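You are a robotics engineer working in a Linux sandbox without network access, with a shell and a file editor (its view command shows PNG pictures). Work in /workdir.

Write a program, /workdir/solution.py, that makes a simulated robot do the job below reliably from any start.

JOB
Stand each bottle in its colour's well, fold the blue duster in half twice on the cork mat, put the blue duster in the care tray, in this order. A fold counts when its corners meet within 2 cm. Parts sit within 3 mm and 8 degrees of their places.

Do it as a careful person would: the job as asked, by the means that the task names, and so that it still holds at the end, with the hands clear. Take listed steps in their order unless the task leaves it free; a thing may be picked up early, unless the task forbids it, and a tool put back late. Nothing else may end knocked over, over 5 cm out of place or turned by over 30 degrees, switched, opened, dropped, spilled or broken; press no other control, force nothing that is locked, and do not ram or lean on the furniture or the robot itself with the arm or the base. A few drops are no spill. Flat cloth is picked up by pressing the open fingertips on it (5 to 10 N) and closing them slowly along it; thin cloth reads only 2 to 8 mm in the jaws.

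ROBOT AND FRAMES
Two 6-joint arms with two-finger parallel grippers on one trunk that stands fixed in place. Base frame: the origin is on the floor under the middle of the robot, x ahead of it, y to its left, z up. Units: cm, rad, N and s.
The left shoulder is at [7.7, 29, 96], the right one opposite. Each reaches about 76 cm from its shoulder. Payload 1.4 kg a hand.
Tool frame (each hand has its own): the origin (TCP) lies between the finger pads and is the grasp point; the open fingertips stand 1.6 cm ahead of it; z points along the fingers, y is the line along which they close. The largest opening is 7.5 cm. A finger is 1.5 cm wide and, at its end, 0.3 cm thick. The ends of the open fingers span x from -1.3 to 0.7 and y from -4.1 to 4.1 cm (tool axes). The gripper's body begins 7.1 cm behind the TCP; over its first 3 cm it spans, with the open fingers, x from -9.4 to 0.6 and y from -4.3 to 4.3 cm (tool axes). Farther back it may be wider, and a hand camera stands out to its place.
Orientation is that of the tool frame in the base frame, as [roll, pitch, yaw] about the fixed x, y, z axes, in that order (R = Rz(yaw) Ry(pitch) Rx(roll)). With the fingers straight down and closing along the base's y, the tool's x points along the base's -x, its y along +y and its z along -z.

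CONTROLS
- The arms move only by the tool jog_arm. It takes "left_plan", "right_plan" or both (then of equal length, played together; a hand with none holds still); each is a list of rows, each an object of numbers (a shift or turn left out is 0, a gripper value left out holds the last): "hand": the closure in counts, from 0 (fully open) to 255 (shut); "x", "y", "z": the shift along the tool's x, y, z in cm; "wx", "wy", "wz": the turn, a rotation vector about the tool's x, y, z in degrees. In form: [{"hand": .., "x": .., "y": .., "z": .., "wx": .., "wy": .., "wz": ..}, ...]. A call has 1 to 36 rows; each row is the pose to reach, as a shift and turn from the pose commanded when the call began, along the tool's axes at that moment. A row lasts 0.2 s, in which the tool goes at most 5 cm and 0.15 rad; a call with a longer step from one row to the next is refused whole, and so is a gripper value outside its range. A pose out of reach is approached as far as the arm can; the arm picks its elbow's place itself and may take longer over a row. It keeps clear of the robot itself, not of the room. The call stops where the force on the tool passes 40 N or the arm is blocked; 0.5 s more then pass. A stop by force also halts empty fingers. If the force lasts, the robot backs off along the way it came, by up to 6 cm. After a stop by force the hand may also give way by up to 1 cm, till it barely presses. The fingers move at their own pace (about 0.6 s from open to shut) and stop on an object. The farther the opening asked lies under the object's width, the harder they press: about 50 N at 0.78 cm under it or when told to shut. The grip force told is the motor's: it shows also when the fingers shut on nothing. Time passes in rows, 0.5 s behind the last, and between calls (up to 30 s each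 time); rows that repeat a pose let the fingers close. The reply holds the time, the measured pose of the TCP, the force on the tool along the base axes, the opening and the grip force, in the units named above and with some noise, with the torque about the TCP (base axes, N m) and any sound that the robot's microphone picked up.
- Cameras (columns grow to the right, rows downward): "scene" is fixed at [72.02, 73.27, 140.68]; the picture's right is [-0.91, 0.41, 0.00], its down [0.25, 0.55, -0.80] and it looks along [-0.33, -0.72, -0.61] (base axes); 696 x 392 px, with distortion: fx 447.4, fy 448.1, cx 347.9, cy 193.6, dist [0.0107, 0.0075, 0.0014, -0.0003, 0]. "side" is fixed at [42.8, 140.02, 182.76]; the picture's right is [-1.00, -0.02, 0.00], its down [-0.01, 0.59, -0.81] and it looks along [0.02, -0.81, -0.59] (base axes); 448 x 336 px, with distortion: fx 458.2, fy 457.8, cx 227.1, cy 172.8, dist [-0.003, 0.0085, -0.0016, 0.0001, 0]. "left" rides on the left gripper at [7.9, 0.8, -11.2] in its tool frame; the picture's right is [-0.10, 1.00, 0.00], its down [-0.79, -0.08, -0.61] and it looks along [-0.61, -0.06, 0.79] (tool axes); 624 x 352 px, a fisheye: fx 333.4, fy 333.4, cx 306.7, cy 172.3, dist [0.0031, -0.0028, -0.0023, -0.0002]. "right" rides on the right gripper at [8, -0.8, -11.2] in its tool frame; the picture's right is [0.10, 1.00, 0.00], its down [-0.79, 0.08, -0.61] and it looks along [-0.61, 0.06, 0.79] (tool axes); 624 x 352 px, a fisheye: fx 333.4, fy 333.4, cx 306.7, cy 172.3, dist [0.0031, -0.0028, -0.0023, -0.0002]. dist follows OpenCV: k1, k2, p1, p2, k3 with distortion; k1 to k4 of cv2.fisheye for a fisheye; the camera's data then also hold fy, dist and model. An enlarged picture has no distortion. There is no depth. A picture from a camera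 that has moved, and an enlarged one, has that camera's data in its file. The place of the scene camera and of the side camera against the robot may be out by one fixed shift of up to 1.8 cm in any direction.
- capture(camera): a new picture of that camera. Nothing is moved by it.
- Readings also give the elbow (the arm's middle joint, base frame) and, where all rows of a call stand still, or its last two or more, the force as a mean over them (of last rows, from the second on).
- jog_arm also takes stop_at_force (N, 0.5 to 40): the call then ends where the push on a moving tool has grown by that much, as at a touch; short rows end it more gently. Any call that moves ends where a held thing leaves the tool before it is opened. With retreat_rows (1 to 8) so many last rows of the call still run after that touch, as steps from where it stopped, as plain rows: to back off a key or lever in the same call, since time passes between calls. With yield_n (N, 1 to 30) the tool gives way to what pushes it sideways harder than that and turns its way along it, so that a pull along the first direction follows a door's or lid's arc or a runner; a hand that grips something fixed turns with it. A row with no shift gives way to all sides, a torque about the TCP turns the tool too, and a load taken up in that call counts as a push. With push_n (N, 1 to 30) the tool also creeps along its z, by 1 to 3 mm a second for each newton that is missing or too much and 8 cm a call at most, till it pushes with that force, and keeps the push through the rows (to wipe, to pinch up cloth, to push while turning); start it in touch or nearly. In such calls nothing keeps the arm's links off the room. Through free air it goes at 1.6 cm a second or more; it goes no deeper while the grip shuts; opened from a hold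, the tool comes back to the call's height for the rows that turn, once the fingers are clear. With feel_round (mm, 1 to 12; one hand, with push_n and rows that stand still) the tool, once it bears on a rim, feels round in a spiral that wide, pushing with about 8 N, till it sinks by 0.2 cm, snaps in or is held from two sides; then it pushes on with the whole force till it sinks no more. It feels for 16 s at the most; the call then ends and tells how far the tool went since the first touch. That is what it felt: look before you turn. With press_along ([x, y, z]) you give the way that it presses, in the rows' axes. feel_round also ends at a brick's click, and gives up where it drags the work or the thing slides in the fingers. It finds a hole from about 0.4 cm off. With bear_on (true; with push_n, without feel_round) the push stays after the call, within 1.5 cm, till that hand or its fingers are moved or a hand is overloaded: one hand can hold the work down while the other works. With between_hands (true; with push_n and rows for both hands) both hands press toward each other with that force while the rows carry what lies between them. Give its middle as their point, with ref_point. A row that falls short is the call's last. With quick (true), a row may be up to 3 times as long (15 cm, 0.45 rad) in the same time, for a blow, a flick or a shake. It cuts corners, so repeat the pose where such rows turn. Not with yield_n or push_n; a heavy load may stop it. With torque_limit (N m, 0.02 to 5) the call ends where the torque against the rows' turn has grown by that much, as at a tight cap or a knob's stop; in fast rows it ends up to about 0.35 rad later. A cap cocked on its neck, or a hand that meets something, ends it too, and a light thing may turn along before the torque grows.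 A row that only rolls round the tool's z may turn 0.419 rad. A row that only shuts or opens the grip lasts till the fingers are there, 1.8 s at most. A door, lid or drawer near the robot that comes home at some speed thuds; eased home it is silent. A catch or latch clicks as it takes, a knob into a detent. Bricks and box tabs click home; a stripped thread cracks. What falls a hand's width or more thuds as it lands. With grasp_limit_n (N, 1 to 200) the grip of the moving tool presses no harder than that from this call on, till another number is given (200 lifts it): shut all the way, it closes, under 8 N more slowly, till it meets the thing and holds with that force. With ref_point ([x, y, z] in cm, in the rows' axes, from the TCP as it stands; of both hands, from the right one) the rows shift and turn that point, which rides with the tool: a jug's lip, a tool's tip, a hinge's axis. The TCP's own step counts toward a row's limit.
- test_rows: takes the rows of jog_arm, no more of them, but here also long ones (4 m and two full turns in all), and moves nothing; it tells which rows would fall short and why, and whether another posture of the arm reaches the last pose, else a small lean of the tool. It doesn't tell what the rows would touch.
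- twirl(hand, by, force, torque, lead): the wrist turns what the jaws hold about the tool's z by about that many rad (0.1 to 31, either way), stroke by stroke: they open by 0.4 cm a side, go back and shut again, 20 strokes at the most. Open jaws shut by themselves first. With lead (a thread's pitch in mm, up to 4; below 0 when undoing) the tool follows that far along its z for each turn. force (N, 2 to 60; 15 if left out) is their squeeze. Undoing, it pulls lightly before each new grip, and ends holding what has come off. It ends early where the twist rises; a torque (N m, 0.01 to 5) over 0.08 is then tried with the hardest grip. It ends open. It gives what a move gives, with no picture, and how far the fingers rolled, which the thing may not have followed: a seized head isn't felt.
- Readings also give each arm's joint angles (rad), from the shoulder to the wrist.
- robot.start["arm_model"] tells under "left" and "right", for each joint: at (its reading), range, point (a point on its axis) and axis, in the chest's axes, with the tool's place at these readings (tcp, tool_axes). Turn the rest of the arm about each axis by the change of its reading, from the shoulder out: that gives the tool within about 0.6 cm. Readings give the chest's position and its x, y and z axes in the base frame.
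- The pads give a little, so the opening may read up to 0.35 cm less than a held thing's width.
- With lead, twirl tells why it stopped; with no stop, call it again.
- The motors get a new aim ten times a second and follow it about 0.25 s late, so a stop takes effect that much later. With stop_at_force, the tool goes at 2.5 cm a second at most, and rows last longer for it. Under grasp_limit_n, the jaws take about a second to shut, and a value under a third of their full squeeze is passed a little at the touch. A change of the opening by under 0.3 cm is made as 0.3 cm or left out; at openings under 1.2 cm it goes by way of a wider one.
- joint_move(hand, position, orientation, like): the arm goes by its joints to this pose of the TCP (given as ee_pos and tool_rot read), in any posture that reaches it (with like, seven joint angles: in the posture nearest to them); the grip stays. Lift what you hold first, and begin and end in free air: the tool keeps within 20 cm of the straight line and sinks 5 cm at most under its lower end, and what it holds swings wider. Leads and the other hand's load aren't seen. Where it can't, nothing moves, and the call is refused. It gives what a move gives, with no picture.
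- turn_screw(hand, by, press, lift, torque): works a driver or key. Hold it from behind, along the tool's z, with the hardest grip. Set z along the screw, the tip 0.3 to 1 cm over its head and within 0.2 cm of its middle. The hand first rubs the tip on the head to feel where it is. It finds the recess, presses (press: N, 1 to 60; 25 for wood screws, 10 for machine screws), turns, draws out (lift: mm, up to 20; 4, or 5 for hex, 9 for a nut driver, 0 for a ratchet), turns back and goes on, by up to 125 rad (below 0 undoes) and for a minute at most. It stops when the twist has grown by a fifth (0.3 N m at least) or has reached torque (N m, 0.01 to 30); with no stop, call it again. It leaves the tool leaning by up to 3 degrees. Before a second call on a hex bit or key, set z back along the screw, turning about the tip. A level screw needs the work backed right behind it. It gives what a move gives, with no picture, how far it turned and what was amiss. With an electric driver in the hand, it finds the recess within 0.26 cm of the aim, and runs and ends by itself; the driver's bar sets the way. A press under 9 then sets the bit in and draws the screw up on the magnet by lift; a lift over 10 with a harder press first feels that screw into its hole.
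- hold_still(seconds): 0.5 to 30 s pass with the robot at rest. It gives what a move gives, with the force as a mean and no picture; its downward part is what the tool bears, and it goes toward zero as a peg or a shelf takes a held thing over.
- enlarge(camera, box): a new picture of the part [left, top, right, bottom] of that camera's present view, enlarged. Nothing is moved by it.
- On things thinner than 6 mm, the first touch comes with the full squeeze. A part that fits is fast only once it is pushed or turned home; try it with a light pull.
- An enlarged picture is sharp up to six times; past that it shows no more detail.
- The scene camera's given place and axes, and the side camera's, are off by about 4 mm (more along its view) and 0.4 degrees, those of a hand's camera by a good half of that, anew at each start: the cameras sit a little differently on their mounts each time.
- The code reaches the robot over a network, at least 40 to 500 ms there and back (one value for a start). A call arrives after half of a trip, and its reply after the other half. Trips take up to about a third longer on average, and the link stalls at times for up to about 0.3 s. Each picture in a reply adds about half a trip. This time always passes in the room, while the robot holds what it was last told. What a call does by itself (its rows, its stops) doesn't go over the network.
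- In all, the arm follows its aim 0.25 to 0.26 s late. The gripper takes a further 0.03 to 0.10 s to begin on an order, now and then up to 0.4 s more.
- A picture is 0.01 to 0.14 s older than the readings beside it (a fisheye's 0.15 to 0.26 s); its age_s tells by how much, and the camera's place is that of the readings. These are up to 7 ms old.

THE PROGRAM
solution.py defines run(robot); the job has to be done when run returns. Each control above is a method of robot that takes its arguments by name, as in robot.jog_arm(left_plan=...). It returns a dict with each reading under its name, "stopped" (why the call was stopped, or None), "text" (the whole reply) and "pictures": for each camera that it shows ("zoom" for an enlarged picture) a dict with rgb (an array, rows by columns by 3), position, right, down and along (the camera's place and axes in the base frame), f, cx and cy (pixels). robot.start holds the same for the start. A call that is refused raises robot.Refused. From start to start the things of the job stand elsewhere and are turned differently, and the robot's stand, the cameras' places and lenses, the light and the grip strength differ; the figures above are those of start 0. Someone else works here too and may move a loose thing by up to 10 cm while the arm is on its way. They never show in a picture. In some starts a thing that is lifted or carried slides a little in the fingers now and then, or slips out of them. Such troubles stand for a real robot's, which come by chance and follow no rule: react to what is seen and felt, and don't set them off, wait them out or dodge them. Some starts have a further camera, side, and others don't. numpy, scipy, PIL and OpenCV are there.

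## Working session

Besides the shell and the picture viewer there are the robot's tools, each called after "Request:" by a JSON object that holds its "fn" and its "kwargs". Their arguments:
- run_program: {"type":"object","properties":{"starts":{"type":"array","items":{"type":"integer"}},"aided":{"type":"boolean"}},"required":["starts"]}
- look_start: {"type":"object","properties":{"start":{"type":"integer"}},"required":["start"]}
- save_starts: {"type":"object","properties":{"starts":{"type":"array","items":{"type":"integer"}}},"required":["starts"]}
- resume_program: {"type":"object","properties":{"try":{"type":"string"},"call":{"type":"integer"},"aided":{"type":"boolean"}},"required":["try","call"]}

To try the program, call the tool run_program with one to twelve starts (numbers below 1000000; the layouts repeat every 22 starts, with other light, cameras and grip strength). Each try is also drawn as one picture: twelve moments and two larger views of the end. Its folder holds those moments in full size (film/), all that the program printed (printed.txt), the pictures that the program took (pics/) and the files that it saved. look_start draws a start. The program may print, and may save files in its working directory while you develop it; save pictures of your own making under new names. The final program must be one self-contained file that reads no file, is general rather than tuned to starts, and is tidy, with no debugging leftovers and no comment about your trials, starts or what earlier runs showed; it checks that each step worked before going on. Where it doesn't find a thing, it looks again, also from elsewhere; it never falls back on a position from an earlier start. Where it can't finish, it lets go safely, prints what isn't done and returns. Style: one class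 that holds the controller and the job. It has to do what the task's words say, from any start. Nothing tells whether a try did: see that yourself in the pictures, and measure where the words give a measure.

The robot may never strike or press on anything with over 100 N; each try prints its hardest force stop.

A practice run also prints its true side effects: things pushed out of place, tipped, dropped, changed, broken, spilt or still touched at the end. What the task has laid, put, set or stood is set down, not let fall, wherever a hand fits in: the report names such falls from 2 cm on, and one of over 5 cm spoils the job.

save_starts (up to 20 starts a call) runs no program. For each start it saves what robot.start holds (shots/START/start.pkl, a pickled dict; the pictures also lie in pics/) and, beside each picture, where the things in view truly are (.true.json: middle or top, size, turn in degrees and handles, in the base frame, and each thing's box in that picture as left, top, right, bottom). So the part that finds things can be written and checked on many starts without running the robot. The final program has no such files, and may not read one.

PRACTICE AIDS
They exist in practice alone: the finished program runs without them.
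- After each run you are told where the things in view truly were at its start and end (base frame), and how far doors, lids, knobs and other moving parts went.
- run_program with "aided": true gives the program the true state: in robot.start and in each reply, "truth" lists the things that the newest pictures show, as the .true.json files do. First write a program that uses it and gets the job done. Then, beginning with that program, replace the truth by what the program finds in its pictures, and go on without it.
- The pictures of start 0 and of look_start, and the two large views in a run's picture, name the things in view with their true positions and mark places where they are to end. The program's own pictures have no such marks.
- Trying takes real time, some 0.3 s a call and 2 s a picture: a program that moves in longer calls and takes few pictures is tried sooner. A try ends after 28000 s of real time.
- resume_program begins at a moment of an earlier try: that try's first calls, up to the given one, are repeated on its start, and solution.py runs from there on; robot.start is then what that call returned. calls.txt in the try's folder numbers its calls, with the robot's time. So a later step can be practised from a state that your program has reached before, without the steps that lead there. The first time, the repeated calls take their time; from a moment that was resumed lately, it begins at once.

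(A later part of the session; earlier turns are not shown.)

```bash
cd /workdir; cat src/20_outline.py src/50_duster.py; cat dev/harness.py; cat solution.py
```

```text
# ---------------------------------------------------------------- the duster's outline

def make_map(grid, mask, unseen, views):
    """The duster seen from above: its area, outline and the corners of that outline."""
    depth = MAP_STEP * ndimage.gaussian_filter(
        ndimage.distance_transform_edt(mask) - ndimage.distance_transform_edt(~mask), 1)

    def depth_at(points):
        cells = np.moveaxis((points - grid[0, 0])[..., ::-1] / MAP_STEP, -1, 0)
        return ndimage.map_coordinates(depth, cells.reshape(2, -1), order=1,
                                       mode="nearest").reshape(cells.shape[1:])

    contour = max(cv2.findContours(mask.astype(np.uint8), cv2.RETR_EXTERNAL,
                                   cv2.CHAIN_APPROX_NONE)[0], key=len)
    outline = grid[0, 0] + MAP_STEP * contour[::-1, 0]
    ahead, behind = (np.roll(outline, steps, 0) - outline for steps in (-11, 11))
    angles = np.arctan2((across(ahead) * behind).sum(1), (ahead * behind).sum(1)) % (2 * np.pi)
    angles = ndimage.gaussian_filter1d(angles, 1.5, mode="wrap")
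    sharpest = angles == ndimage.minimum_filter1d(angles, 21, mode="wrap")
    return SimpleNamespace(
        grid=grid, mask=mask, views=views, depth_at=depth_at, outline=outline, angles=angles,
        tips=np.flatnonzero(sharpest & (angles < 2.6)), middle=grid[mask].mean(0),
        area=mask.sum() * MAP_STEP ** 2, hidden=(unseen & (abs(depth + 0.7) < 0.25)).sum() * MAP_STEP ** 2 / 0.5)


def make_spot(place, inward, width=3.6):
    """Where to pinch: between the fingertips, which close along `inward` from this opening."""
    return SimpleNamespace(place=place, inward=inward, width=width, slide=0.8, force=7, corner=False, facing=None)


def spot_at_tip(duster, tip, width=3.6):
    """A pinch along the middle of a tip of the outline."""
    point = duster.outline[tip]
    near = duster.grid[duster.mask & (norm(duster.grid - point) < 5)]
    inward = unit(near.mean(0) - point)
    return make_spot(point + (0.6 + width / 2) * inward, inward, width)


def spot_on_edge(duster, end, other_end, width=3.6):
    """A pinch along an edge of the outline, as near to its end as the fingers find cloth."""
    along = unit(other_end - end)
    steps = np.arange(-1, 8, 0.1)[:, None]
    lines = [end + side * 1.2 * across(along) + steps * along for side in (1, -1)]
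    line = max(lines, key=lambda points: duster.depth_at(points).mean())
    first = np.argmax(duster.depth_at(line) > 0.4)
    return make_spot(line[first] + along * width / 2, along, width)


def is_edge(duster, first, second):
    """Whether the outline runs straight from one of its points to another."""
    count = len(duster.outline)
    if (second - first) % count > count / 2:
        first, second = second, first
    points = np.roll(duster.outline, -first, 0)[:(second - first) % count + 1]
    inward = (points - points[0]) @ across(unit(points[-1] - points[0]))
    return inward.min() > -1.6 and inward.max() < 2.2 and norm(points[-1] - points[0]) < DUSTER_SIDE + 1.5


def corner_odds(duster, drawn, known):
    """For each tip of the outline, the odds that it is one of the duster's own corners.

    What trailed when it was last `drawn` out is a corner; so is what lies where one was let go."""
    points = duster.outline[duster.tips]
    odds = 0.4 * np.clip(2.5 - duster.angles[duster.tips], 0.1, 1)
    if drawn is not None:
        behind = points @ drawn - (duster.outline @ drawn).min()
        odds += 0.55 * np.clip(1.2 - behind / 9, 0, 1)
    for place in known:
        nearest = norm(points - place).argmin()
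        odds[nearest] += 0.45 * (norm(points[nearest] - place) < 5)
    return odds.clip(0, 0.95)


def pairs_to_spread(duster, odds):
    """Pairs of pinches, those first that most likely take two corners of one edge."""
    pairs = []
    for pair in itertools.combinations(range(len(odds)), 2):
        tips, chances = duster.tips[list(pair)], odds[list(pair)]
        ends = duster.outline[tips]
        span = norm(ends[1] - ends[0])
        if span > 14:
            edge = is_edge(duster, *tips)
            merit = (chances.sum() + 0.5 * chances.max() + min(span, 26) / 60
                     + 0.5 * edge * chances.max() * min(span / 26, 1) - 0.5 * (span > DUSTER_SIDE + 1.5))
            pairs.append((merit, tips, chances, edge))
    for _, tips, chances, edge in sorted(pairs, key=lambda pair: -pair[0]):
        ends = duster.outline[tips]
        spots = ([spot_on_edge(duster, *ends), spot_on_edge(duster, *ends[::-1])] if edge
                 else [spot_at_tip(duster, tip) for tip in tips])
        for spot, chance in zip(spots, chances):
            spot.corner = chance > 0.6
        yield spots


def square_corner(duster, tip):
    """The place of a flat, square corner at a tip of the outline, or None if it is blunt or askew."""
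    points = np.roll(duster.outline, -tip, 0)
    lines = []
    for flank in (points[:60], points[:-60:-1]):
        flank = flank[abs(norm(flank - points[0]) - 5) < 3]
        if len(flank) < 10:
            return None
        along = np.linalg.svd(flank - flank.mean(0))[2][0]
        lines.append((flank.mean(0), along * np.sign(along @ (flank[-1] - flank[0]))))
    (first, ahead), (second, behind) = lines
    if abs(ahead @ behind) > 0.35:
        return None
    corner = first + ahead * np.linalg.solve(np.c_[ahead, -behind], second - first)[0]
    return corner if norm(points - corner).min() < 0.9 else None


def clean_edges(duster):
    """Pairs of flat, square corners with a whole edge of the duster between them."""
    corners = {tip: square_corner(duster, tip) for tip in duster.tips}
    corners = {tip: corner for tip, corner in corners.items() if corner is not None}
    return [(corners[first], corners[second]) for first, second in itertools.combinations(corners, 2)
            if norm(corners[first] - corners[second]) > DUSTER_SIDE - 2.5 and is_edge(duster, first, second)]


    # ------------------------------------------------------------ seeing the duster

    def duster_votes(self, view, grid):
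        """For cells on the mat's plane: 1 where a view shows the duster, -1 where it shows none."""
        rgb = np.nan_to_num(sample(view.rgb, project(view, at_height(grid, self.mat[2] + 0.1))))
        warm, light = warmth(rgb), rgb.sum(-1)
        inside = MAT_SIDE / 2 - abs((grid - self.mat[:2]) @ turn(UP * self.mat_yaw)[:2, :2]).max(-1)
        bare = np.where(inside > 0.3, warm > 0.06, (warm > -0.07) & (light > 220) & (light < 560))
        return (warm < -0.08).astype(np.float32) - bare

    def look_at_duster(self, hands=("left",)):
        """Map the duster from the fixed cameras and these hands' cameras."""
        grid = plane_grid(self.mat, 34, MAP_STEP)
        around = at_height(rectangle(self.mat, self.mat_yaw, MAT_SIDE + 8), self.mat[2])
        views = [self.look_closer(name, around) for name in self.fixed]
        views += [self.look(hand) for hand in hands]
        votes = np.array([self.duster_votes(view, grid) for view in views])
        mask = ndimage.binary_opening((votes.max(0) > 0) & (votes.min(0) >= 0), iterations=2)
        parts, count = ndimage.label(mask)
        if count == 0:
            return None
        mask = ndimage.binary_fill_holes(parts == 1 + np.bincount(parts[mask])[1:].argmax())
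        return make_map(grid, mask, ~votes.any(0), views)

    def overlook(self, hand, point):
        """A pose from which a hand's camera sees the place past its own fingers."""
        place = point[:2] - 19 * direction(self.outward(hand, point))
        if hand == "right":
            place[1] = min(place[1], -8)
        return self.reachable(hand, at_height(place, self.mat[2] + 29), 0.2)

    def survey_duster(self):
        """Stand back and map the duster; look from elsewhere too where a part is hidden."""
        for attempt, hands in enumerate((("left",), ("left",), HANDS)):
            self.travel({hand: self.overlook(hand, self.duster_place) if hand in hands
                         else self.lookout(hand, 0.1) for hand in HANDS}, FULL_OPENING)
            duster = self.look_at_duster(hands)
            if duster is not None:
                self.duster_place = duster.middle
                if duster.hidden < 3 or attempt == 2:
                    return duster
        raise Unfinished("the duster was not found")

    def shift_seen(self, hand, duster, point):
        """How far a hand's camera sees the duster's outline near a point off the map's, or None
        if it isn't there any more."""
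        reach, half = 6, 25
        votes = self.duster_votes(self.look(hand), plane_grid(point, half * MAP_STEP, MAP_STEP))
        mapped = duster.depth_at(plane_grid(point, (half + reach) * MAP_STEP, MAP_STEP)) > 0
        match = cv2.matchTemplate(2 * mapped.astype(np.float32) - 1, votes, cv2.TM_CCORR)
        match /= abs(votes).sum() + 1
        shifts = -plane_grid(np.zeros(2), reach * MAP_STEP, MAP_STEP)
        best = (match - 0.01 * norm(shifts) ** 2).argmax()
        self.note("seen", hand, shifts.reshape(-1, 2)[best], match.flat[best], match[reach, reach])
        there = mapped[reach:-reach, reach:-reach]
        if match.flat[best] > 0.9:
            return shifts.reshape(-1, 2)[best]
        return np.zeros(2) if (votes[there] < 0).mean() < 0.2 else None

    # ------------------------------------------------------------ handling the duster

    def on_mat(self, place, height=0.0):
        return at_height(place, self.mat[2] + height)

    def pinch_stances(self, spots, holding=()):
        """The stances in which hands pinch at their spots, and what these lack. A hand that is
        `holding` the duster keeps its fingertips in place and leans to make room."""
        tips = {hand: self.tip(hand) for hand in holding}
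        wishes = {hand: self.stance(hand) for hand in holding}
        for hand, spot in spots.items():
            outward = self.outward(hand, spot.place)
            facing = outward + wrap(bearing(spot.inward) + np.pi / 2 - outward, np.pi)
            tips[hand] = self.on_mat(spot.place, 0.5)
            wishes[hand] = upright(facing if spot.facing is None else spot.facing)
        return self.stances_for(tips, wishes, level=spots, opening=4)

    def reach_over(self, spots, stances, height=7.0):
        tips = {hand: self.on_mat(spot.place, height) for hand, spot in spots.items()}
        stances = self.stances_for(tips, stances, stances)[0]
        return self.travel({hand: self.tip_pose(tips[hand], stances[hand]) for hand in spots},
                           max(spot.width for spot in spots.values()))

    def press(self, hand, spot):
        """Bear on the duster and shut the fingers, with the outer one doing the sliding.

        The wrist is turned against the give that the push causes in it."""
        (position, axes), tip, arm = self.pose(hand), self.tip(hand), self.arms[hand]
        wrist = forward(arm, inverse(arm, position, axes)[0])[2][3]
        hinge = at_height(across(direction(self.outward(hand, wrist))), 0)
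        spin = -WRIST_GIVE * spot.force * (np.cross(tip - wrist, UP) @ hinge) * hinge
        swing, down = np.cross(spin, position - wrist), (self.mat[2] - 0.8 - tip[2]) * UP
        closing = unit(axes[:2, 1])
        slide = at_height(closing * np.sign(closing @ spot.inward), 0) * spot.slide / 2
        rows = [make_row((down * sunk + swing * braced) @ axes, spin * braced @ axes, spot.width)
                for sunk, braced in ((0.4, 0), (0.7, 0.1), (1, 0.5), (1, 1), (1, 1))]
        for opening in np.linspace(spot.width, 0, int(spot.width / 0.55) + 1)[1:]:
            rows.append(make_row((down + swing + slide * (spot.width - opening)) @ axes,
                                 spin @ axes, opening))
        self.jog({hand: rows}, push_n=spot.force, press_along=(-UP @ axes).tolist(), grasp_limit_n=200)
        self.set_fingers([hand], 0)
        return swing, spin

    def ease_up(self, braces, height):
        """Take back the push and the wrists' turn of a pinch, and lift by about this height."""
        plans = {}
        for hand, (swing, spin) in braces.items():
            axes = self.pose(hand)[1]
            plans[hand] = [make_row(part * ((height + 2) * UP - swing) @ axes, -part * spin @ axes)
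                           for part in (0.33, 0.67, 1)]
        self.jog(plans)

    def pinch(self, spots, duster, lift=2.5, holding=()):
        """Pinch the duster at a spot for each hand and lift it a little. Tells whether all hold it."""
        stances = self.pinch_stances(spots, holding)[0]
        for hand in holding:
            self.move({hand: [self.tip_pose(self.tip(hand), stances[hand])]})
        self.reach_over(spots, stances)
        for hand, spot in spots.items():
            shift = self.shift_seen(hand, duster, spot.place)
            if shift is None:
                return False
            spot.place = spot.place + shift
        for height in (2.0, 0.9):
            self.move({hand: [self.tip_pose(self.on_mat(spot.place, height), stances[hand])]
                       for hand, spot in spots.items()}, speed=2.5)
        braces = {}
        for hand, spot in spots.items():
            self.note("tip off", hand, self.tip(hand) - self.on_mat(spot.place), self.stance(hand))
            braces[hand] = self.press(hand, spot)
            self.note("pressed", hand, self.tip(hand) - self.on_mat(spot.place + spot.inward * spot.width / 2))
        self.ease_up(braces, lift)
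        self.note("lifted", *[self.opening(hand) for hand in spots], *[self.tip(h) - self.on_mat(p.place + p.inward * p.width / 2) for h, p in spots.items()])
        return all(self.holds_duster(hand) for hand in spots)

    def holds_duster(self, hand):
        return 0.06 < self.opening(hand) < 2.5
import sys,pickle,time,traceback,os; sys.path.insert(0,'/workdir/dev')
from job import *
np.set_printoptions(precision=2,suppress=True,linewidth=200)
def fmt(v):
    if isinstance(v,(float,np.floating)): return f'{v:.2f}'
    if isinstance(v,dict): return '{'+', '.join(f'{k}: {fmt(x)}' for k,x in v.items())+'}'
    if isinstance(v,(tuple,list)): return '('+', '.join(fmt(x) for x in v)+')'
    return str(v)
class Spy:
    def __init__(s,robot,n=0):
        s.r=robot; s.start=robot.start; s.Refused=robot.Refused; s.n=n; s.truth={}; s.f=open('log.txt','w'); s.t=0; s.see(robot.start); s.calls=[('start',{},{k:v for k,v in robot.start.items() if k!='pictures'})]
    def see(s,rep):
        for t in rep.get('truth') or []: s.truth[t['name']]=dict(s.truth.get(t['name'],{}),**t,n=s.n)
    def __getattr__(s,name):
        def call(**k):
            s.n+=1
            rep=getattr(s.r,name)(**k); s.see(rep); s.t=rep.get('t',s.t)
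            s.calls.append((name,k,{a:b for a,b in rep.items() if a!='pictures'}))
            if name in('capture','enlarge'): s.f.write(f"  #{s.n} {name} {k['camera']}\n")
            else:
                hs=[h for h in HANDS if h+'_plan' in k or k.get('hand')==h] or HANDS
                o={a:b for a,b in k.items() if not a.endswith('_plan') and a!='press_along'}
                s.f.write(f"  #{s.n} t{rep.get('t')} {name} n={len(k.get(hs[0]+'_plan',[]))} {o or ''} "+' | '.join(f"{h[0]} {rep[h+'_ee_pos']} F{rep[h+'_contact_force']} w{rep[h+'_gripper_width']}" for h in hs)+(f" STOP {rep['stopped']}" if rep.get('stopped') else '')+''.join(' SHORT '+l[:5]+l[l.find('(row'):][:110] for l in rep['text'].split('\n') if 'out of reach' in l)+''.join(' LEANT '+l[:150] for l in rep['text'].split('\n') if 'leant' in l)+''.join(' SND '+l for l in rep['text'].split('\n') if 'sound' in l.lower() or 'hear' in l.lower())+'\n')
            s.f.flush(); return rep
        return call
class Dev(CareKitJob):
    def note(s,*v):
        s.robot.f.write(' '.join(fmt(x) for x in v)+'\n'); s.robot.f.flush()
    def T(s,name,key='centre'):
        return np.array(s.robot.truth[name][key],float)+s.off
    def get_bearings(s):
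        super().get_bearings()
        s.off=s.mat-np.array(s.robot.truth['cork mat']['top']) if 'cork mat' in s.robot.truth else np.zeros(3)
    def corners(s,say=True):
        t=s.robot.truth['blue duster']; k=np.array(t['own_corners'])+s.off
        if say: s.note('TRUE corners',(k-s.mat).round(1).tolist(),'open',t.get('lies_open'),'top',t.get('top_z'),'sides',norm(k-np.roll(k,-1,0)).round(1),'n',t['n'])
        return k
    def look_at_duster(s,*a,**k):
        m=super().look_at_duster(*a,**k)
        if m is not None and 'blue duster' in s.robot.truth:
            s.note('MAP',s.robot.n,'area',m.area,'hidden',m.hidden); s.dump_map(m,s.corners())
        elif m is not None: s.note('MAP',s.robot.n,'area',m.area,'hidden',m.hidden); s.dump_map(m,None)
        return m
    def dump_map(s,m,k):
        tops=[np.nan_to_num(sample(v.rgb,project(v,at_height(plane_grid(s.mat,34,.1),s.mat[2]+.1)))).clip(0,255).astype(np.uint8) for v in m.views]
        s.last_map=f'map{s.robot.n:03d}.pkl'
        pickle.dump(dict(mask=np.packbits(m.mask),unseen=np.packbits(m.mask),shape=m.mask.shape,mat=s.mat,corners=k,cams=[(v.name,v.position) for v in m.views],tops=[cv2.imencode('.jpg',t,[1,95])[1] for t in tops],truth=s.robot.truth.get('blue duster')),open(f'map{s.robot.n:03d}.pkl','wb'))
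    def planned(s,m,spots):
        d=pickle.load(open(s.last_map,'rb')); d['spots']={h:vars(p).copy() for h,p in spots.items()}; pickle.dump(d,open(s.last_map,'wb'))
    def grips(s,tag,hands):
        if 'blue duster' not in s.robot.truth: return
        k=s.corners(False)
        s.note(tag,*[f"{h} w{s.opening(h)} corner{norm(k-s.tip(h)).argmin()} d{norm(k-s.tip(h)).min():.1f}" for h in hands])
    def pinch(s,spots,m,*a,**k):
        ok=super().pinch(spots,m,*a,**k); s.note('PINCH',ok,*[f'{h} w{s.opening(h)}' for h in spots]); return ok
    def snap(s,name='scene',hands=HANDS,drop=36):
        p=np.array([s.tip(h) for h in hands]); s.look_closer(name,np.r_[p+[0,5,5],p+[0,-5,5],p+[0,5,-drop],p+[0,-5,-drop]])
    def hang(s,*a):
        r=super().hang(*a); s.snap(); s.grips('HUNG span %.1f'%r[1],HANDS); return r
    def stage(s,name,cam='scene',at=None,size=MAT_SIDE):
        s.look_closer(cam,at_height(rectangle(s.mat if at is None else at,0,size),s.mat[2]))
        s.note('STAGE',name,s.robot.n,*[(s.tip(h)-s.mat).round(1) for h in HANDS])
        if 'blue duster' in s.robot.truth: s.corners()
    def save(s,tag=''):
        d={k:v for k,v in s.__dict__.items() if k!='robot' and not callable(v)}
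        d=pickle.loads(pickle.dumps(d))
        for v in list(d['views'].values()): v.rgb=v.rgb.astype(np.float16)
        for l in d['edges_seen'].values():
            for v,e in l:
                if not any(v is w for w in d['views'].values()): v.rgb=None
        d['state']={k:v for k,v in d['state'].items() if k!='pictures'}
        pickle.dump((d,s.robot.n,s.robot.truth),open(f'ck{s.robot.n}{tag}.pkl','wb')); s.note('CHECKPOINT',s.robot.n,tag)
def restore(cls,fn,robot=None):
    d,n,truth=pickle.load(open(fn,'rb')); j=cls.__new__(cls); j.__dict__.update(d)
    for v in j.views.values(): v.rgb=v.rgb.astype(np.float32)
    if robot is not None: j.robot=Spy(robot,n); j.robot.truth={**truth,**j.robot.truth}; j.state=robot.start if 'left_ee_pos' in robot.start else j.state
    else: j.robot=SimpleNamespace(truth=truth,f=sys.stdout,n=n)
    return j
def guarded(job,f):
    t=time.time()
    try: f(); job.note('END ok',job.robot.t,time.time()-t)
    except Exception: job.note(traceback.format_exc()); print(traceback.format_exc()[-70:])
    pickle.dump(job.robot.calls,open('calls.pkl','wb'))

def resume(cls,robot,table):
    st=int(os.getcwd().split('start')[-1].split('_')[0]); return restore(cls,'/workdir/runs/'+table[st],robot)

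def start_no(): return int(os.getcwd().split('start')[-1].split('_')[0])

def pop():
    q=open('/workdir/queue.txt').read().strip().split('\n'); open('/workdir/queue.txt','w').write('\n'.join(q[1:])+'\n'); return eval(q[0])

def close(j,h,tag,size=5):
    p=j.tip(h); ax=j.pose(h)[1]; j.views[h].tool=j.reading(h)
    pic=j.robot.enlarge(camera=h,box=[200,90,420,214]) if h=='left' else j.robot.enlarge(camera=h,box=[196,90,416,214])
    k=j.corners(False); d=k-p; near=np.argsort(norm(d)); near=[i for i in near if norm(d[i])<7]
    u=unit(ax[:2,1]); j.note('STAGE',tag,'w',j.opening(h),'tip',(p-j.mat).round(1),*[f'c{i} y{d[i,:2]@u:.1f} x{d[i,:2]@across(u):.1f} z{k[i,2]-j.mat[2]:.1f}' for i in sorted(near)])
import sys; sys.path.insert(0,'/workdir/dev')
from harness import *
def run(robot):
    v=pop(); j=restore(Dev,'/workdir/runs/'+v['ck'],robot); j.robot.n=v['n']; j.note('VARIANT',v); h='right'
    k=j.corners(False); order=np.argsort(k[:,1]); R,L=k[order[:2],:2].mean(0),k[order[2:],:2].mean(0); far=order[2:]
    n=unit(L-R); e=-across(n); a=v['a']; be=bearing(e)
    def f():
        u=unit(e+n); w=v['w']; sp=make_spot(R+a*e+a*n-u*w/2,u,w); st=j.pinch_stances({h:sp})[0]; j.reach_over({h:sp},st)
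        for z in (2,.9): j.move({h:[j.tip_pose(j.on_mat(sp.place,z),st[h])]},speed=2.5)
        ax=j.pose(h)[1]; down=-UP@ax; U=at_height(u,0)@ax; gap=j.tip(h)[2]-j.mat[2]+.8
        j.jog({h:[make_row(down*gap*p,opening=w) for p in (.4,.7,1,1,1)]},push_n=7,press_along=down.tolist(),bear_on=True); time.sleep(.4); close(j,h,'down')
        last=w
        for o in (3.6,2.4,1.2,0):
            j.jog({h:[make_row(U*(last-x)/2,opening=x) for x in np.linspace(last,o,4)[1:]]},push_n=7,press_along=down.tolist(),bear_on=True,grasp_limit_n=200); last=o; time.sleep(.4); close(j,h,'closing')
        j.set_fingers([h],0); j.lead({h:[j.tip(h)+5*UP]}); time.sleep(.4); close(j,h,'up')
        j.lead({h:[j.on_mat(j.tip(h),1.3)]}); time.sleep(.4); close(j,h,'low')
        for o in (1.5,3.5,6.5): j.set_fingers([h],o); time.sleep(.4); close(j,h,'opening')
        j.lead({h:[j.tip(h)+4*UP]}); time.sleep(.4); close(j,h,'gone'); j.corners()
    guarded(j,f)
```

```bash
cd /workdir; sed -n 295,350p src/10_geom.py; sed -n 1,78p src/30_ctl.py
```

```text
    steps = np.arange(-reach - 2, reach + 2.1, 0.5)
    strips = sum(sample(view.rgb, (pixels + k * across(inward))[:, None]
                        + steps[:, None] * inward[:, None]) for k in (-1, 0, 1)) / 3
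    contrast = np.nan_to_num(norm(strips[:, 6:-2] ** 0.5 - strips[:, 2:-6] ** 0.5))
    if colour:
        has = shows_colour(strips, colour)
        contrast *= has[:, 8:] & ~has[:, :-8]
    best = (contrast * np.exp(-(steps[4:-4] / reach) ** 2 / 2)).argmax(1)
    peak = contrast[np.arange(len(rim)), best]
    weight = np.maximum(contrast - 0.7 * peak[:, None], 0)
    weight *= abs(steps[4:-4] - steps[4:-4][best, None]) < 2.1
    shift = weight @ steps[4:-4] / (weight.sum(1) + 1e-9)
    return peak > 1.0, pixels + shift[:, None] * inward, inward


def mat_edge_rays(view, corners, reach):
    """Rays to the mat's rim, sought within `reach` pixels of where it is expected.

    Returns the rays in the camera's axes and, for each, the two ends of its edge."""
    image = cv2.GaussianBlur(view.rgb, (0, 0), 0.8)
    steps = np.arange(-reach - 5, reach + 5.1, 0.5)
    found, ends = [], []
    for side in range(4):
        first, second = corners[side], corners[(side + 1) % 4]
        inward = at_height(across(unit(second - first)), 0)
        points = first + np.linspace(0.03, 0.97, 36)[:, None] * (second - first)
        pixels = project(view, points)
        normal = across(unit(project(view, points + 0.1 * unit(second - first)) - pixels))
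        normal *= np.sign(((project(view, points + 0.1 * inward) - pixels) * normal).sum(1))[:, None]
        strips = np.nan_to_num(sample(image, pixels[:, None] + steps[:, None] * normal[:, None]))
        warm, light = warmth(strips), strips.sum(-1)
        outer, inner = np.s_[:, :-14], np.s_[:, 14:]
        ratio = light[outer] / (light[inner] + 1)
        plausible = ((light[inner] > 100) & (ratio > 0.6) & (ratio < 1.7)
                     & (abs(warm[outer]) < 0.13) & (warm[inner] > 0.1) & (warm[inner] < 0.4))
        rise = (warm[inner] - warm[outer]) * plausible
        for row, best in enumerate(rise.argmax(1)):
            if rise[row, best] > 0.11 and 3 <= best < rise.shape[1] - 3:
                window = np.s_[best - 3:best + 18]
                slope = np.diff(warm[row, window])
                slope = np.maximum(slope - 0.2 * slope.max(), 0)
                shift = slope @ (steps[window][1:] - 0.25) / slope.sum()
                found.append(pixels[row] + shift * normal[row])
                flank_shows = (view.position - first) @ inward < 0
                ends.append(np.array([first, second]) - UP * MAT_THICKNESS * flank_shows / 2)
    if len(found) < 12:
        return None
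    return sight_lines(view, found), np.array(ends)


def edge_misfit(position, axes, rays, ends):
    """How far rays pass from their edges, in thousandths of a rad."""
    planes = unit(np.cross(ends[:, 0] - position, ends[:, 1] - position))
    return 1000 * ((rays @ axes.T) * planes).sum(1)


class CareKitJob:
    """The controller of both arms and the job that they do."""

    def __init__(self, robot):
        self.robot = robot
        self.state = robot.start
        chest = np.array(self.state["chest position"])
        self.arms = {h: arm_geometry(self.state["arm_model"][h], chest) for h in HANDS}
        self.errors = {h: np.zeros(len(ARM_SPREAD)) for h in HANDS}
        self.edges_seen = {h: [] for h in HANDS}
        self.fixed = [name for name in robot.start["pictures"] if name not in HANDS]
        self.errors.update({name: np.zeros(6) for name in self.fixed})
        self.gains = {name: np.ones(3, np.float32) for name in self.errors}
        self.views = {name: self.make_view(name, picture)
                      for name, picture in robot.start["pictures"].items()}
        self.mat = self.mat_yaw = self.bench = self.duster_place = None
        self.bottles, self.wells, self.seated, self.tray = {}, {}, set(), None
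        self.slides = {}

    # ------------------------------------------------------------ cameras and calibration

    def make_view(self, name, picture):
        axes = np.array([picture[key] for key in ("right", "down", "along")], float).T
        view = SimpleNamespace(
            name=name, rgb=picture["rgb"] * self.gains[name],
            given=(np.array(picture["position"], float), Rotation.from_matrix(axes).as_matrix()),
            focal=np.array([picture["f"], picture.get("fy", picture["f"])]),
            centre=np.array([picture["cx"], picture["cy"]]),
            dist=np.array(picture.get("dist", np.zeros(5)), float),
            fisheye=picture.get("model") == "fisheye",
            tool=self.reading(name) if name in HANDS else None)
        return self.locate(view)

    def camera_pose(self, view, error):
        position, axes = view.given
        if view.tool is None:
            return position + error[:3], turn(error[3:]) @ axes
        real = true_pose(self.arms[view.name], error, *view.tool)
        mount = view.tool[1].T
        return (real[0] + real[1] @ (mount @ (position - view.tool[0]) + error[15:18]),
                real[1] @ turn(error[18:]) @ mount @ axes)

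    def locate(self, view):
        view.position, view.axes = self.camera_pose(view, self.errors[view.name])
        return view

    def mat_corners(self):
        return at_height(rectangle(self.mat, self.mat_yaw, MAT_SIDE), self.mat[2])

    def find_mat(self):
        """Search the fixed cameras' pictures for a cork square, then fit it and them exactly."""
        step, chest = 0.6, np.array(self.state["chest position"])
        grid = plane_grid(chest + [50, 0, 0], 66, step)
        cells = plane_grid(np.zeros(2), 0.62 * MAT_SIDE, step)
        best = -np.inf
        for z in chest[2] - np.arange(10, 36, 1.5):
            warm = sum(np.nan_to_num(np.clip(sample(
                warmth(self.views[name].rgb), project(self.views[name], at_height(grid, z))),
                0.02, 0.2) - 0.11) for name in self.fixed).astype(np.float32)
            for yaw in np.radians(np.arange(-12, 13, 3)):
                depth = MAT_SIDE / 2 - abs(cells @ turn(UP * yaw)[:2, :2]).max(-1)
                template = np.sign(depth) * (abs(depth) < 2.5)
                score = cv2.filter2D(warm, -1, template.astype(np.float32))
                if score.max() > best:
                    best = score.max()
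                    self.mat = at_height(grid.reshape(-1, 2)[score.argmax()], z)
                    self.mat_yaw = yaw
        for reach in (14, 6, 3):
            self.fit_mat(reach)
        self.bench, self.duster_place = self.mat[2] - MAT_THICKNESS, self.mat[:2]

    def balance(self, view):
        """Set a camera's colour gains so that the bench round the mat comes out mid grey."""
        corners = rectangle(self.mat, self.mat_yaw, MAT_SIDE + 4)
        band = np.linspace(corners, np.roll(corners, 1, 0), 40)
        values = np.nan_to_num(sample(view.rgb, project(view, at_height(band, self.bench))))
        values = values[(abs(warmth(values)) < 0.13) & (values.sum(-1) > 150)]
        if len(values) > 10:
```

```bash
cd /workdir; cat src/40_bottles.py; cat /tmp/60_old.py; sed -n '/def put_down/,$p' /tmp/50_old.py
```

```text
    # ------------------------------------------------------------ bottles and wells

    def search_well(self, colour, views, centre, half, step):
        """The best match of a coloured ring at the tray's height, and how much of it shows."""
        grid = at_height(plane_grid(centre, half + 4, step), self.bench + TRAY_HEIGHT)
        radius = norm(plane_grid(np.zeros(2), 4, step))
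        ring = (radius > RING_RADII[0]) & (radius < RING_RADII[1])
        around = ~ring & (radius > 1.2) & (radius < 3.6)
        template = (ring / ring.sum() - around / around.sum()).astype(np.float32)
        scores = [cv2.filter2D(shows_colour(sample(view.rgb, project(view, grid)), colour)
                               .astype(np.float32), -1, template) for view in views]
        best = np.argmax(sum(np.maximum(score, 0) for score in scores))
        return grid.reshape(-1, 3)[best], max(score.flat[best] for score in scores)

    def search_bottle(self, colour, views, centre, half, foot_z):
        """The foot of the best match of an upright bottle, and the match's score (up to 1)."""
        feet = at_height(plane_grid(centre, half, 0.3), foot_z)
        scores = []
        for view in views:
            has = shows_colour(view.rgb, colour).astype(np.float32)
            toward = at_height(unit(view.position[:2] - feet[..., :2]), 0) * BOTTLE_RADIUS
            side = np.cross(UP, toward)

            def share(*offsets):
                return np.nan_to_num(np.mean([sample(has, project(view, feet + offset))
                                              for offset in offsets], 0))

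            label = share(*(0.75 * toward + 0.65 * k * side + z * UP
                            for k in (-1, 1) for z in (3.0, 5.0, 6.9)))
            cap = share(*(0.35 * k * side + z * UP for k in (-1, 1) for z in (9.3, 10.6)))
            blank = share(toward + 1.5 * UP, toward + 8.0 * UP, 1.4 * side + 4 * UP,
                          -1.4 * side + 4 * UP, side + 10.5 * UP, -side + 10.5 * UP)
            scores.append(np.maximum(0.7 * label + 0.3 * cap - blank, 0))
        total = cv2.GaussianBlur(sum(scores), (0, 0), 1)
        return feet.reshape(-1, 3)[total.argmax()], max(s.flat[total.argmax()] for s in scores)

    def find_well(self, colour, views):
        """Look for a well's ring and note its place. Tells whether it was seen."""
        place, score = self.search_well(colour, views, self.mat - [0, 20, 0], 45, 0.25)
        if score > 0.25:
            self.wells[colour] = self.search_well(colour, views, place, 0.5, 0.05)[0]
        return score > 0.25

    def find_bottle(self, colour, views):
        """Look for a standing bottle and note its place. Tells whether it was seen."""
        z = self.bench + TRAY_FLOOR * (colour in self.seated)
        foot, score = self.search_bottle(colour, views, self.mat - [0, 20, 0], 42, z)
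        if score > 0.45:
            self.bottles[colour] = fit_rims(colour, views, bottle_rim, foot, UP, [0.6, 0.6, 0.2, 1e-3])[0]
        return score > 0.45

    def find_kit(self, views, held=None):
        """Find the bottles, the wells and from these the tray. Tells whether all were seen."""
        for colour in COLOURS:
            if colour != held and not self.find_bottle(colour, views):
                return False
            if colour in self.seated:
                self.wells[colour] = at_height(self.bottles[colour], self.bench + TRAY_HEIGHT)
            elif not self.find_well(colour, views):
                return False
        rings = np.array(list(self.wells.values()))[:, :2]
        middle = rings.mean(0)
        away = across(np.linalg.svd(rings - middle)[2][0])
        away *= np.sign(away @ middle)
        self.tray = SimpleNamespace(middle=middle - WELLS_FROM_TRAY_MIDDLE * away,
                                    bed=middle - WELLS_FROM_TRAY_BED * away, yaw=bearing(away))
        return norm(rings - middle).max() < 9

    def seek_kit(self):
        """Look for bottles and tray, from more and more places till all are found."""
        if self.find_kit([self.look(name) for name in self.fixed] + [self.views["right"]]):
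            return
        for heading in (0.3, -0.1, 0.7):
            self.travel({"right": self.lookout("right", heading)}, FULL_OPENING)
            if self.find_kit([self.look(name) for name in (*self.fixed, "right")]):
                return
        raise Unfinished("a bottle or its well was not found")

    def room(self, pose, opening, colour):
        """Least gap between the right hand and all but one bottle, less for want of reach."""
        gap = self.clearance(*self.body("right", pose, opening), ignore=colour)
        return min(gap, 1.5) + 20 * min(self.margin("right", pose) - 0.12, 0)

    def best_hold(self, colour, foot, tilt):
        """The roomiest pose of this lean round a bottle standing at `foot`, and its merit."""
        point, options = foot + BOTTLE_GRASP_HEIGHT * UP, []
        for aside in (0, 0.2, -0.2, 0.4, -0.4, 0.65, -0.65, 1.0, -1.0):
            axes = tool_axes(self.outward("right", point) + aside, tilt)
            places = point, point + CARRY_HEIGHT * UP, point - STAND_OFF * axes[:, 2]
            room = min(self.room((place, axes), BOTTLE_OPENING, colour) for place in places)
            options.append((room - 0.5 * abs(aside), (point, axes)))
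        return max(options, key=lambda option: option[0])

    def plan_bottle(self, colour):
        """The best lean to take a bottle and to stand it in its well, and its merit."""
        feet = self.bottles[colour], at_height(self.wells[colour], self.bench + TRAY_FLOOR)
        return max((min(self.best_hold(colour, foot, tilt)[0] for foot in feet)
                    - 0.4 * abs(tilt - 0.45), tilt) for tilt in np.arange(0.05, 1.1, 0.1))

    def take_bottle(self, colour, tilt):
        """Come up to a bottle, look again, and grip it. Tells whether it is held."""
        point, axes = self.best_hold(colour, self.bottles[colour], tilt)[1]
        self.travel({"right": (point - STAND_OFF * axes[:, 2], axes)}, BOTTLE_OPENING)
        expected, view = self.bottles[colour], self.look("right")
        if not self.find_bottle(colour, [view]) or norm(self.bottles[colour] - expected) > 1.5:
            return False
        point = at_height(self.bottles[colour], self.bench + BOTTLE_GRASP_HEIGHT)
        if self.move({"right": [(point, axes)]}, speed=2.5) is None:
            self.settle({"right": (point, axes)}, 0.25)
            self.set_fingers(["right"], 0, grasp_limit_n=BOTTLE_GRIP)
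            if self.holds_bottle():
                del self.bottles[colour]
                return True
        self.let_go_of_bottle()
        return False

    def holds_bottle(self):
        return abs(self.opening("right") - 2 * BOTTLE_RADIUS) < 0.6

    def let_go_of_bottle(self):
        self.set_fingers(["right"], BOTTLE_OPENING - 0.5)
        self.shift("right", -STAND_OFF * self.pose("right")[1][:, 2])

    def carry_bottle(self, goal):
        """Take the held bottle to a pose, low over the bench and round what stands in the way."""
        start = self.pose("right")
        spin = turn_vector(start[1].T @ goal[1])
        vias = at_height(plane_grid((start[0] + goal[0]) / 2, 12, 4), goal[0][2]).reshape(-1, 3)
        ways = [[via] for via in sorted(vias, key=lambda p: norm(p - start[0]) + norm(p - goal[0]))]
        ways.append([place + BOTTLE_HEIGHT * UP for place in (start[0], goal[0])])
        for way in ways:
            places = np.array([start[0], *way, goal[0]])
            parts = np.r_[0, np.cumsum(norm(np.diff(places, axis=0)))] + 1e-6
            path = [(np.array([np.interp(part, parts, values) for values in places.T]),
                     start[1] @ turn(spin * part / parts[-1]))
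                    for part in np.linspace(0, parts[-1], int(parts[-1] / 2.5) + 2)[1:]]
            if all(self.clearance(pose[0][None] - 2 * UP, BOTTLE_RADIUS) > 1.2
                   and self.room(pose, 2 * BOTTLE_RADIUS, None) > 0.3 for pose in path[1:-1]):
                break
        return self.move({"right": path})

    def sight_held_bottle(self, colour, grip):
        """From one picture: the held bottle's foot and axis in tool axes, and the well below."""
        view = self.look("right")
        position, axes = self.pose("right")
        foot, axis, share = fit_rims(colour, [view], bottle_rim, position + axes @ grip[0],
                                     axes @ grip[1], [0.5, 0.5, 0.7, 0.06])
        girth = at_height(direction(np.arange(0, 2 * np.pi, 0.4)).T, 0) * (BOTTLE_RADIUS + 0.12)
        blank_out(view, np.r_[foot + girth, foot + CAP_SPAN[0] * axis + girth])
        ring = self.search_well(colour, [view], self.wells[colour], 2.0, 0.1)[0]
        ring, _, ring_share = fit_rims(colour, [view], ring_rim, ring, UP, [0.6, 0.6, 0.4, 1e-3])
        self.note("held", (foot - position) @ axes, axis, share, "ring", ring, ring - self.wells[colour], ring_share)
        return ((foot - position) @ axes, axis @ axes), ring if ring_share > 0.15 else None

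    def lower_bottle(self, grip, ring):
        """Lower the held bottle into the ring, and up again if it meets the rim. Tells if it's in."""
        axes = self.pose("right")[1]
        lean = np.cross(axes @ grip[1], UP)
        axes = turn(unit(lean) * max(norm(lean) - 0.025, 0)) @ axes

        def step_to(height):
            self.move({"right": [(ring + height * UP - axes @ grip[0], axes)]}, speed=0.7)
            position, turned = self.pose("right")
            self.note("step", height, position + turned @ grip[0] - ring)
            return position + turned @ grip[0] - ring

        off = step_to(1.4)
        for _ in range(6):
            if norm(off[:2]) < 0.15 and off[2] < 0.8 or norm(off[:2]) > 1:
                break
            off = step_to(max(min(off[2] - 0.4, 0.7), min(off[2], 0.3)))
        depth = TRAY_HEIGHT - TRAY_FLOOR
        if norm(off[:2]) < 0.5 and any(step_to(-1.0)[2] < -0.55 for _ in range(2)):
            if any(step_to(-depth - 0.1)[2] < 0.6 - depth for _ in range(2)):
                return True
        self.shift("right", (1.8 - off[2] + depth) * UP)
        return False

    def bring_bottle(self, colour, tilt):
        """Carry the held bottle to the tray, look whether that is still there, then go on to hold
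        it over its well. Tells whether it is still held."""
        for short in (12, 12, 0):
            floor = at_height(self.wells[colour], self.bench + TRAY_FLOOR)
            point, axes = self.best_hold(colour, floor, tilt)[1]
            point = point + at_height(-short * direction(self.tray.yaw), CARRY_HEIGHT)
            if norm(point - self.pose("right")[0]) > 3:
                self.carry_bottle((point, axes))
                if not self.holds_bottle():
                    return False
                if short:
                    self.find_kit([self.look(name) for name in self.fixed], colour)
        return True

    def seat_bottle(self, colour, tilt):
        """Carry the held bottle to its well, put it in and let go."""
        up = self.pose("right")[1][2]
        grip = -BOTTLE_GRASP_HEIGHT * up, up
        self.shift("right", CARRY_HEIGHT * UP, speed=2.5)
        for _ in range(5):
            if not self.holds_bottle() or not self.bring_bottle(colour, tilt):
                return
            grip, ring = self.sight_held_bottle(colour, grip)
            if ring is not None and self.lower_bottle(grip, ring):
                break
        else:
            raise Unfinished(f"the {colour} bottle does not go into its well")
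        floor = at_height(self.wells[colour], self.bench + TRAY_FLOOR)
        self.let_go_of_bottle()
        foot, axis, share = fit_rims(colour, [self.look("right")], bottle_rim, floor, UP,
                                     [0.5, 0.5, 0.7, 0.01])
        self.note("seated", foot - floor, axis, share)
        if share > 0.3 and norm(foot - floor) < 1.2:
            self.seated.add(colour)

    def stand_bottles(self):
        for _ in range(9):
            self.seek_kit()
            plans = {colour: self.plan_bottle(colour) for colour in COLOURS if colour not in self.seated}
            if not plans:
                return
            colour = max(plans, key=lambda c: plans[c][0] - 0.02 * self.bottles[c][0])
            self.note("plans", plans)
            if self.take_bottle(colour, plans[colour][1]):
                self.seat_bottle(colour, plans[colour][1])
        raise Unfinished("a bottle could not be stood in its well")

    # ------------------------------------------------------------ folding

    def fold_once(self, duster, spots):
        """Hang the duster by the ends of an edge, lay it out, and bring that edge back onto the
        opposite one. Tells whether it came to that."""
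        if not self.pinch(spots, duster):
            return False
        headings, span = self.hang()
        headings, place = dict.fromkeys(HANDS, 0.0), self.work_place()
        near, span = place[0] - DUSTER_SIDE / 2, span - 0.7
        self.draw_out(headings, span, near + DUSTER_SIDE - 3.5, 3)
        self.stage("drawn")
        ends = {hand: np.array([near + 1.2, place[1] + side * span / 2, self.mat[2]])
                for hand, side in zip(HANDS, (1, -1))}
        self.lead({hand: [end + [21, 0, 8], end + [14, 0, 10.5], end + [7, 0, 8], end + [3, 0, 4]]
                   for hand, end in ends.items()}, headings, speed=2.5)
        duster = self.look_at_duster(HANDS)
        points = duster.outline[duster.tips]
        corners = {}
        for hand, side in zip(HANDS, (1, -1)):
            tip = duster.tips[np.argmax(points @ [-1, side])]
            corner = square_corner(duster, tip)
            self.note("under", hand, duster.outline[tip] - self.mat[:2], None if corner is None else corner - self.mat[:2])
            corners[hand] = duster.outline[tip] if corner is None else corner
        along, middle = unit(corners["left"] - corners["right"]), (corners["left"] + corners["right"]) / 2
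        headings = dict.fromkeys(HANDS, bearing(-across(along)))
        for height in (2.2, 0.9):
            self.lead({hand: [at_height(middle + side * along * span / 2 - 1.2 * across(along), self.mat[2] + height)]
                       for hand, side in zip(HANDS, (1, -1))}, headings, speed=1.5)
        self.stage("placed")
        self.put_down(HANDS, smooth=True)
        return True

    def stage(self, name):
        pass

    def put_down(self, hands, smooth=False):
        """Set down what the hands hold where they are, open them and lift them clear.

        To `smooth` it, they bear on it as they open, and so wipe out the ridges they pinched."""
        headings = {hand: self.heading(hand) for hand in hands}
        if max(self.tip(hand)[2] for hand in hands) > self.mat[2] + 1.8:
            self.lead({h: [at_height(self.tip(h), self.mat[2] + 0.8)] for h in hands}, headings)
        for hand in hands if smooth else ():
            self.bear_and_slide(hand, 0, 4.5, self.slides[hand] * unit(self.pose(hand)[1][:2, 1]), 3)
        self.set_fingers(hands, 4.5)
        self.lead({hand: [self.tip(hand) + 7 * UP] for hand in hands}, headings)

    def work_place(self):
        """The middle of the part of the mat where both hands reach the open duster best."""
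        play = (MAT_SIDE - DUSTER_SIDE) / 2 - 1.5
        return np.clip([47.0, 0.0], self.mat[:2] - play, self.mat[:2] + play)

    def trail(self):
        """With one hand: hang the duster up, then draw it out over the mat toward the left."""
        hand = next(hand for hand in HANDS if self.holds_duster(hand))
        length, headings = 1.4 * DUSTER_SIDE, {hand: self.heading(hand)}
        end = np.array([self.work_place()[0] - 4, self.mat[1] + 17, self.mat[2]])
        top = end + [0, -length, length]
        self.lead({hand: [(self.tip(hand) + top) / 2 + 10 * UP, top]}, headings)
        self.state = self.robot.hold_still(seconds=0.5)
        self.lead({hand: [top + [0, 9, -7], end + [0, -4, 3], end + 0.8 * UP]}, headings)
        self.put_down([hand])
        return {hand: end[:2]}

    def hang(self):
        """With both hands: lift the duster clear, square it to the robot and pull it taut.

        Returns the hands' headings and the span between them."""
        left, right = self.tip("left"), self.tip("right")
        span, angle = norm(left - right), wrap(bearing(left - right) - np.pi / 2)
        first = (left + right) / 2
        last = np.array([self.arms["left"].base[0] + 18, self.work_place()[1], self.mat[2] + DUSTER_SIDE + 3])
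        headings = {hand: self.heading(hand) - angle for hand in HANDS}
        ways = {hand: [] for hand in HANDS}
        for part in (0.25, 0.5, 0.75, 1):
            middle = first + (last - first) * [part ** 2, part, np.sin(part * np.pi / 2)]
            half = at_height(direction(np.pi / 2 + angle * (1 - part)), 0) * span / 2
            ways["left"].append(middle + half)
            ways["right"].append(middle - half)
        self.lead(ways, headings)
        half = np.array([0, 0.7 * DUSTER_SIDE, 0])
        self.lead({"left": [last + half], "right": [last - half]}, headings, stop_at_force=6)
        return headings, norm(self.tip("left") - self.tip("right"))

    def draw_out(self, headings, span, far, height):
        """Lay the hanging duster out away from the robot, till the fingertips are at x = `far`."""
        ways = {}
        for hand, side in zip(HANDS, (1, -1)):
            top = np.array([self.tip(hand)[0], self.work_place()[1] + side * span / 2, self.tip(hand)[2]])
            end = np.array([far, top[1], self.mat[2] + height])
            ways[hand] = [top + [8, 0, -5], end + [-5, 0, 2], end]
        self.lead(ways, headings)

    def spread(self):
        """With both hands: hang the duster up and lay it out. Returns where each hand let go."""
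        headings, span = self.hang()
        place, base = self.work_place(), self.arms["right"].base
        far = base[0] + (REACH ** 2 - (place[1] - span / 2 - base[1]) ** 2) ** 0.5
        self.draw_out(headings, span - 0.7, min(far, place[0] + DUSTER_SIDE / 2), 0.8)
        places = {hand: self.tip(hand)[:2] for hand in HANDS if self.holds_duster(hand)}
        self.put_down(HANDS, self.smooth)
        return places

    smooth = True

    def best_hands(self, *spots):
        """Which hand should take which spot, or None if they can't."""
        options = [dict(zip(hands, spots)) for hands in itertools.permutations(HANDS, len(spots))]
        if len(spots) == 2:
            options = [o for o in options if unit(o["left"].place - o["right"].place)[1] > -0.45]
        merits = [self.can_pinch(option) for option in options]
        self.note("hands", [list(o) for o in options], merits)
        return options[np.argmax(merits)] if max(merits) > 0 else None

    def open_duster(self):
        """Take the duster by its likeliest corners and lay it out, again and again till it lies
        open with a whole edge flat. Returns its map and the pinches at that edge's ends."""
        drawn, known = None, []
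        for _ in range(self.rounds):
            duster = self.survey_duster()
            for ends in clean_edges(duster) if duster.area > 0.7 * DUSTER_SIDE ** 2 else ():
                spots = self.best_hands(spot_on_edge(duster, *ends), spot_on_edge(duster, *ends[::-1]))
                if spots and (spots["left"].place + spots["right"].place)[0] / 2 < duster.middle[0] - 7:
                    self.planned(duster, spots)
                    return duster, spots
            odds = corner_odds(duster, drawn, known)
            self.note("odds", odds, (duster.outline[duster.tips] - self.mat[:2]).round().tolist())
            spots = next(filter(None, (self.best_hands(*pair) for pair in
                                       itertools.islice(pairs_to_spread(duster, odds), 4))), None)
            if spots is None:
                spots = {"left": spot_at_tip(duster, duster.tips[odds.argmax()])}
                spots["left"].corner = odds.max() > 0.6
            self.planned(duster, spots)
            if self.pinch(spots, duster):
                places = self.spread() if len(spots) == 2 else self.trail()
                drawn = np.array([1.0, 0.0] if len(spots) == 2 else [0.0, 1.0])
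                known = [place for hand, place in places.items() if spots[hand].corner]
        raise Unfinished("the duster could not be laid open")

    rounds = 8

    def planned(self, duster, spots):
        pass
```

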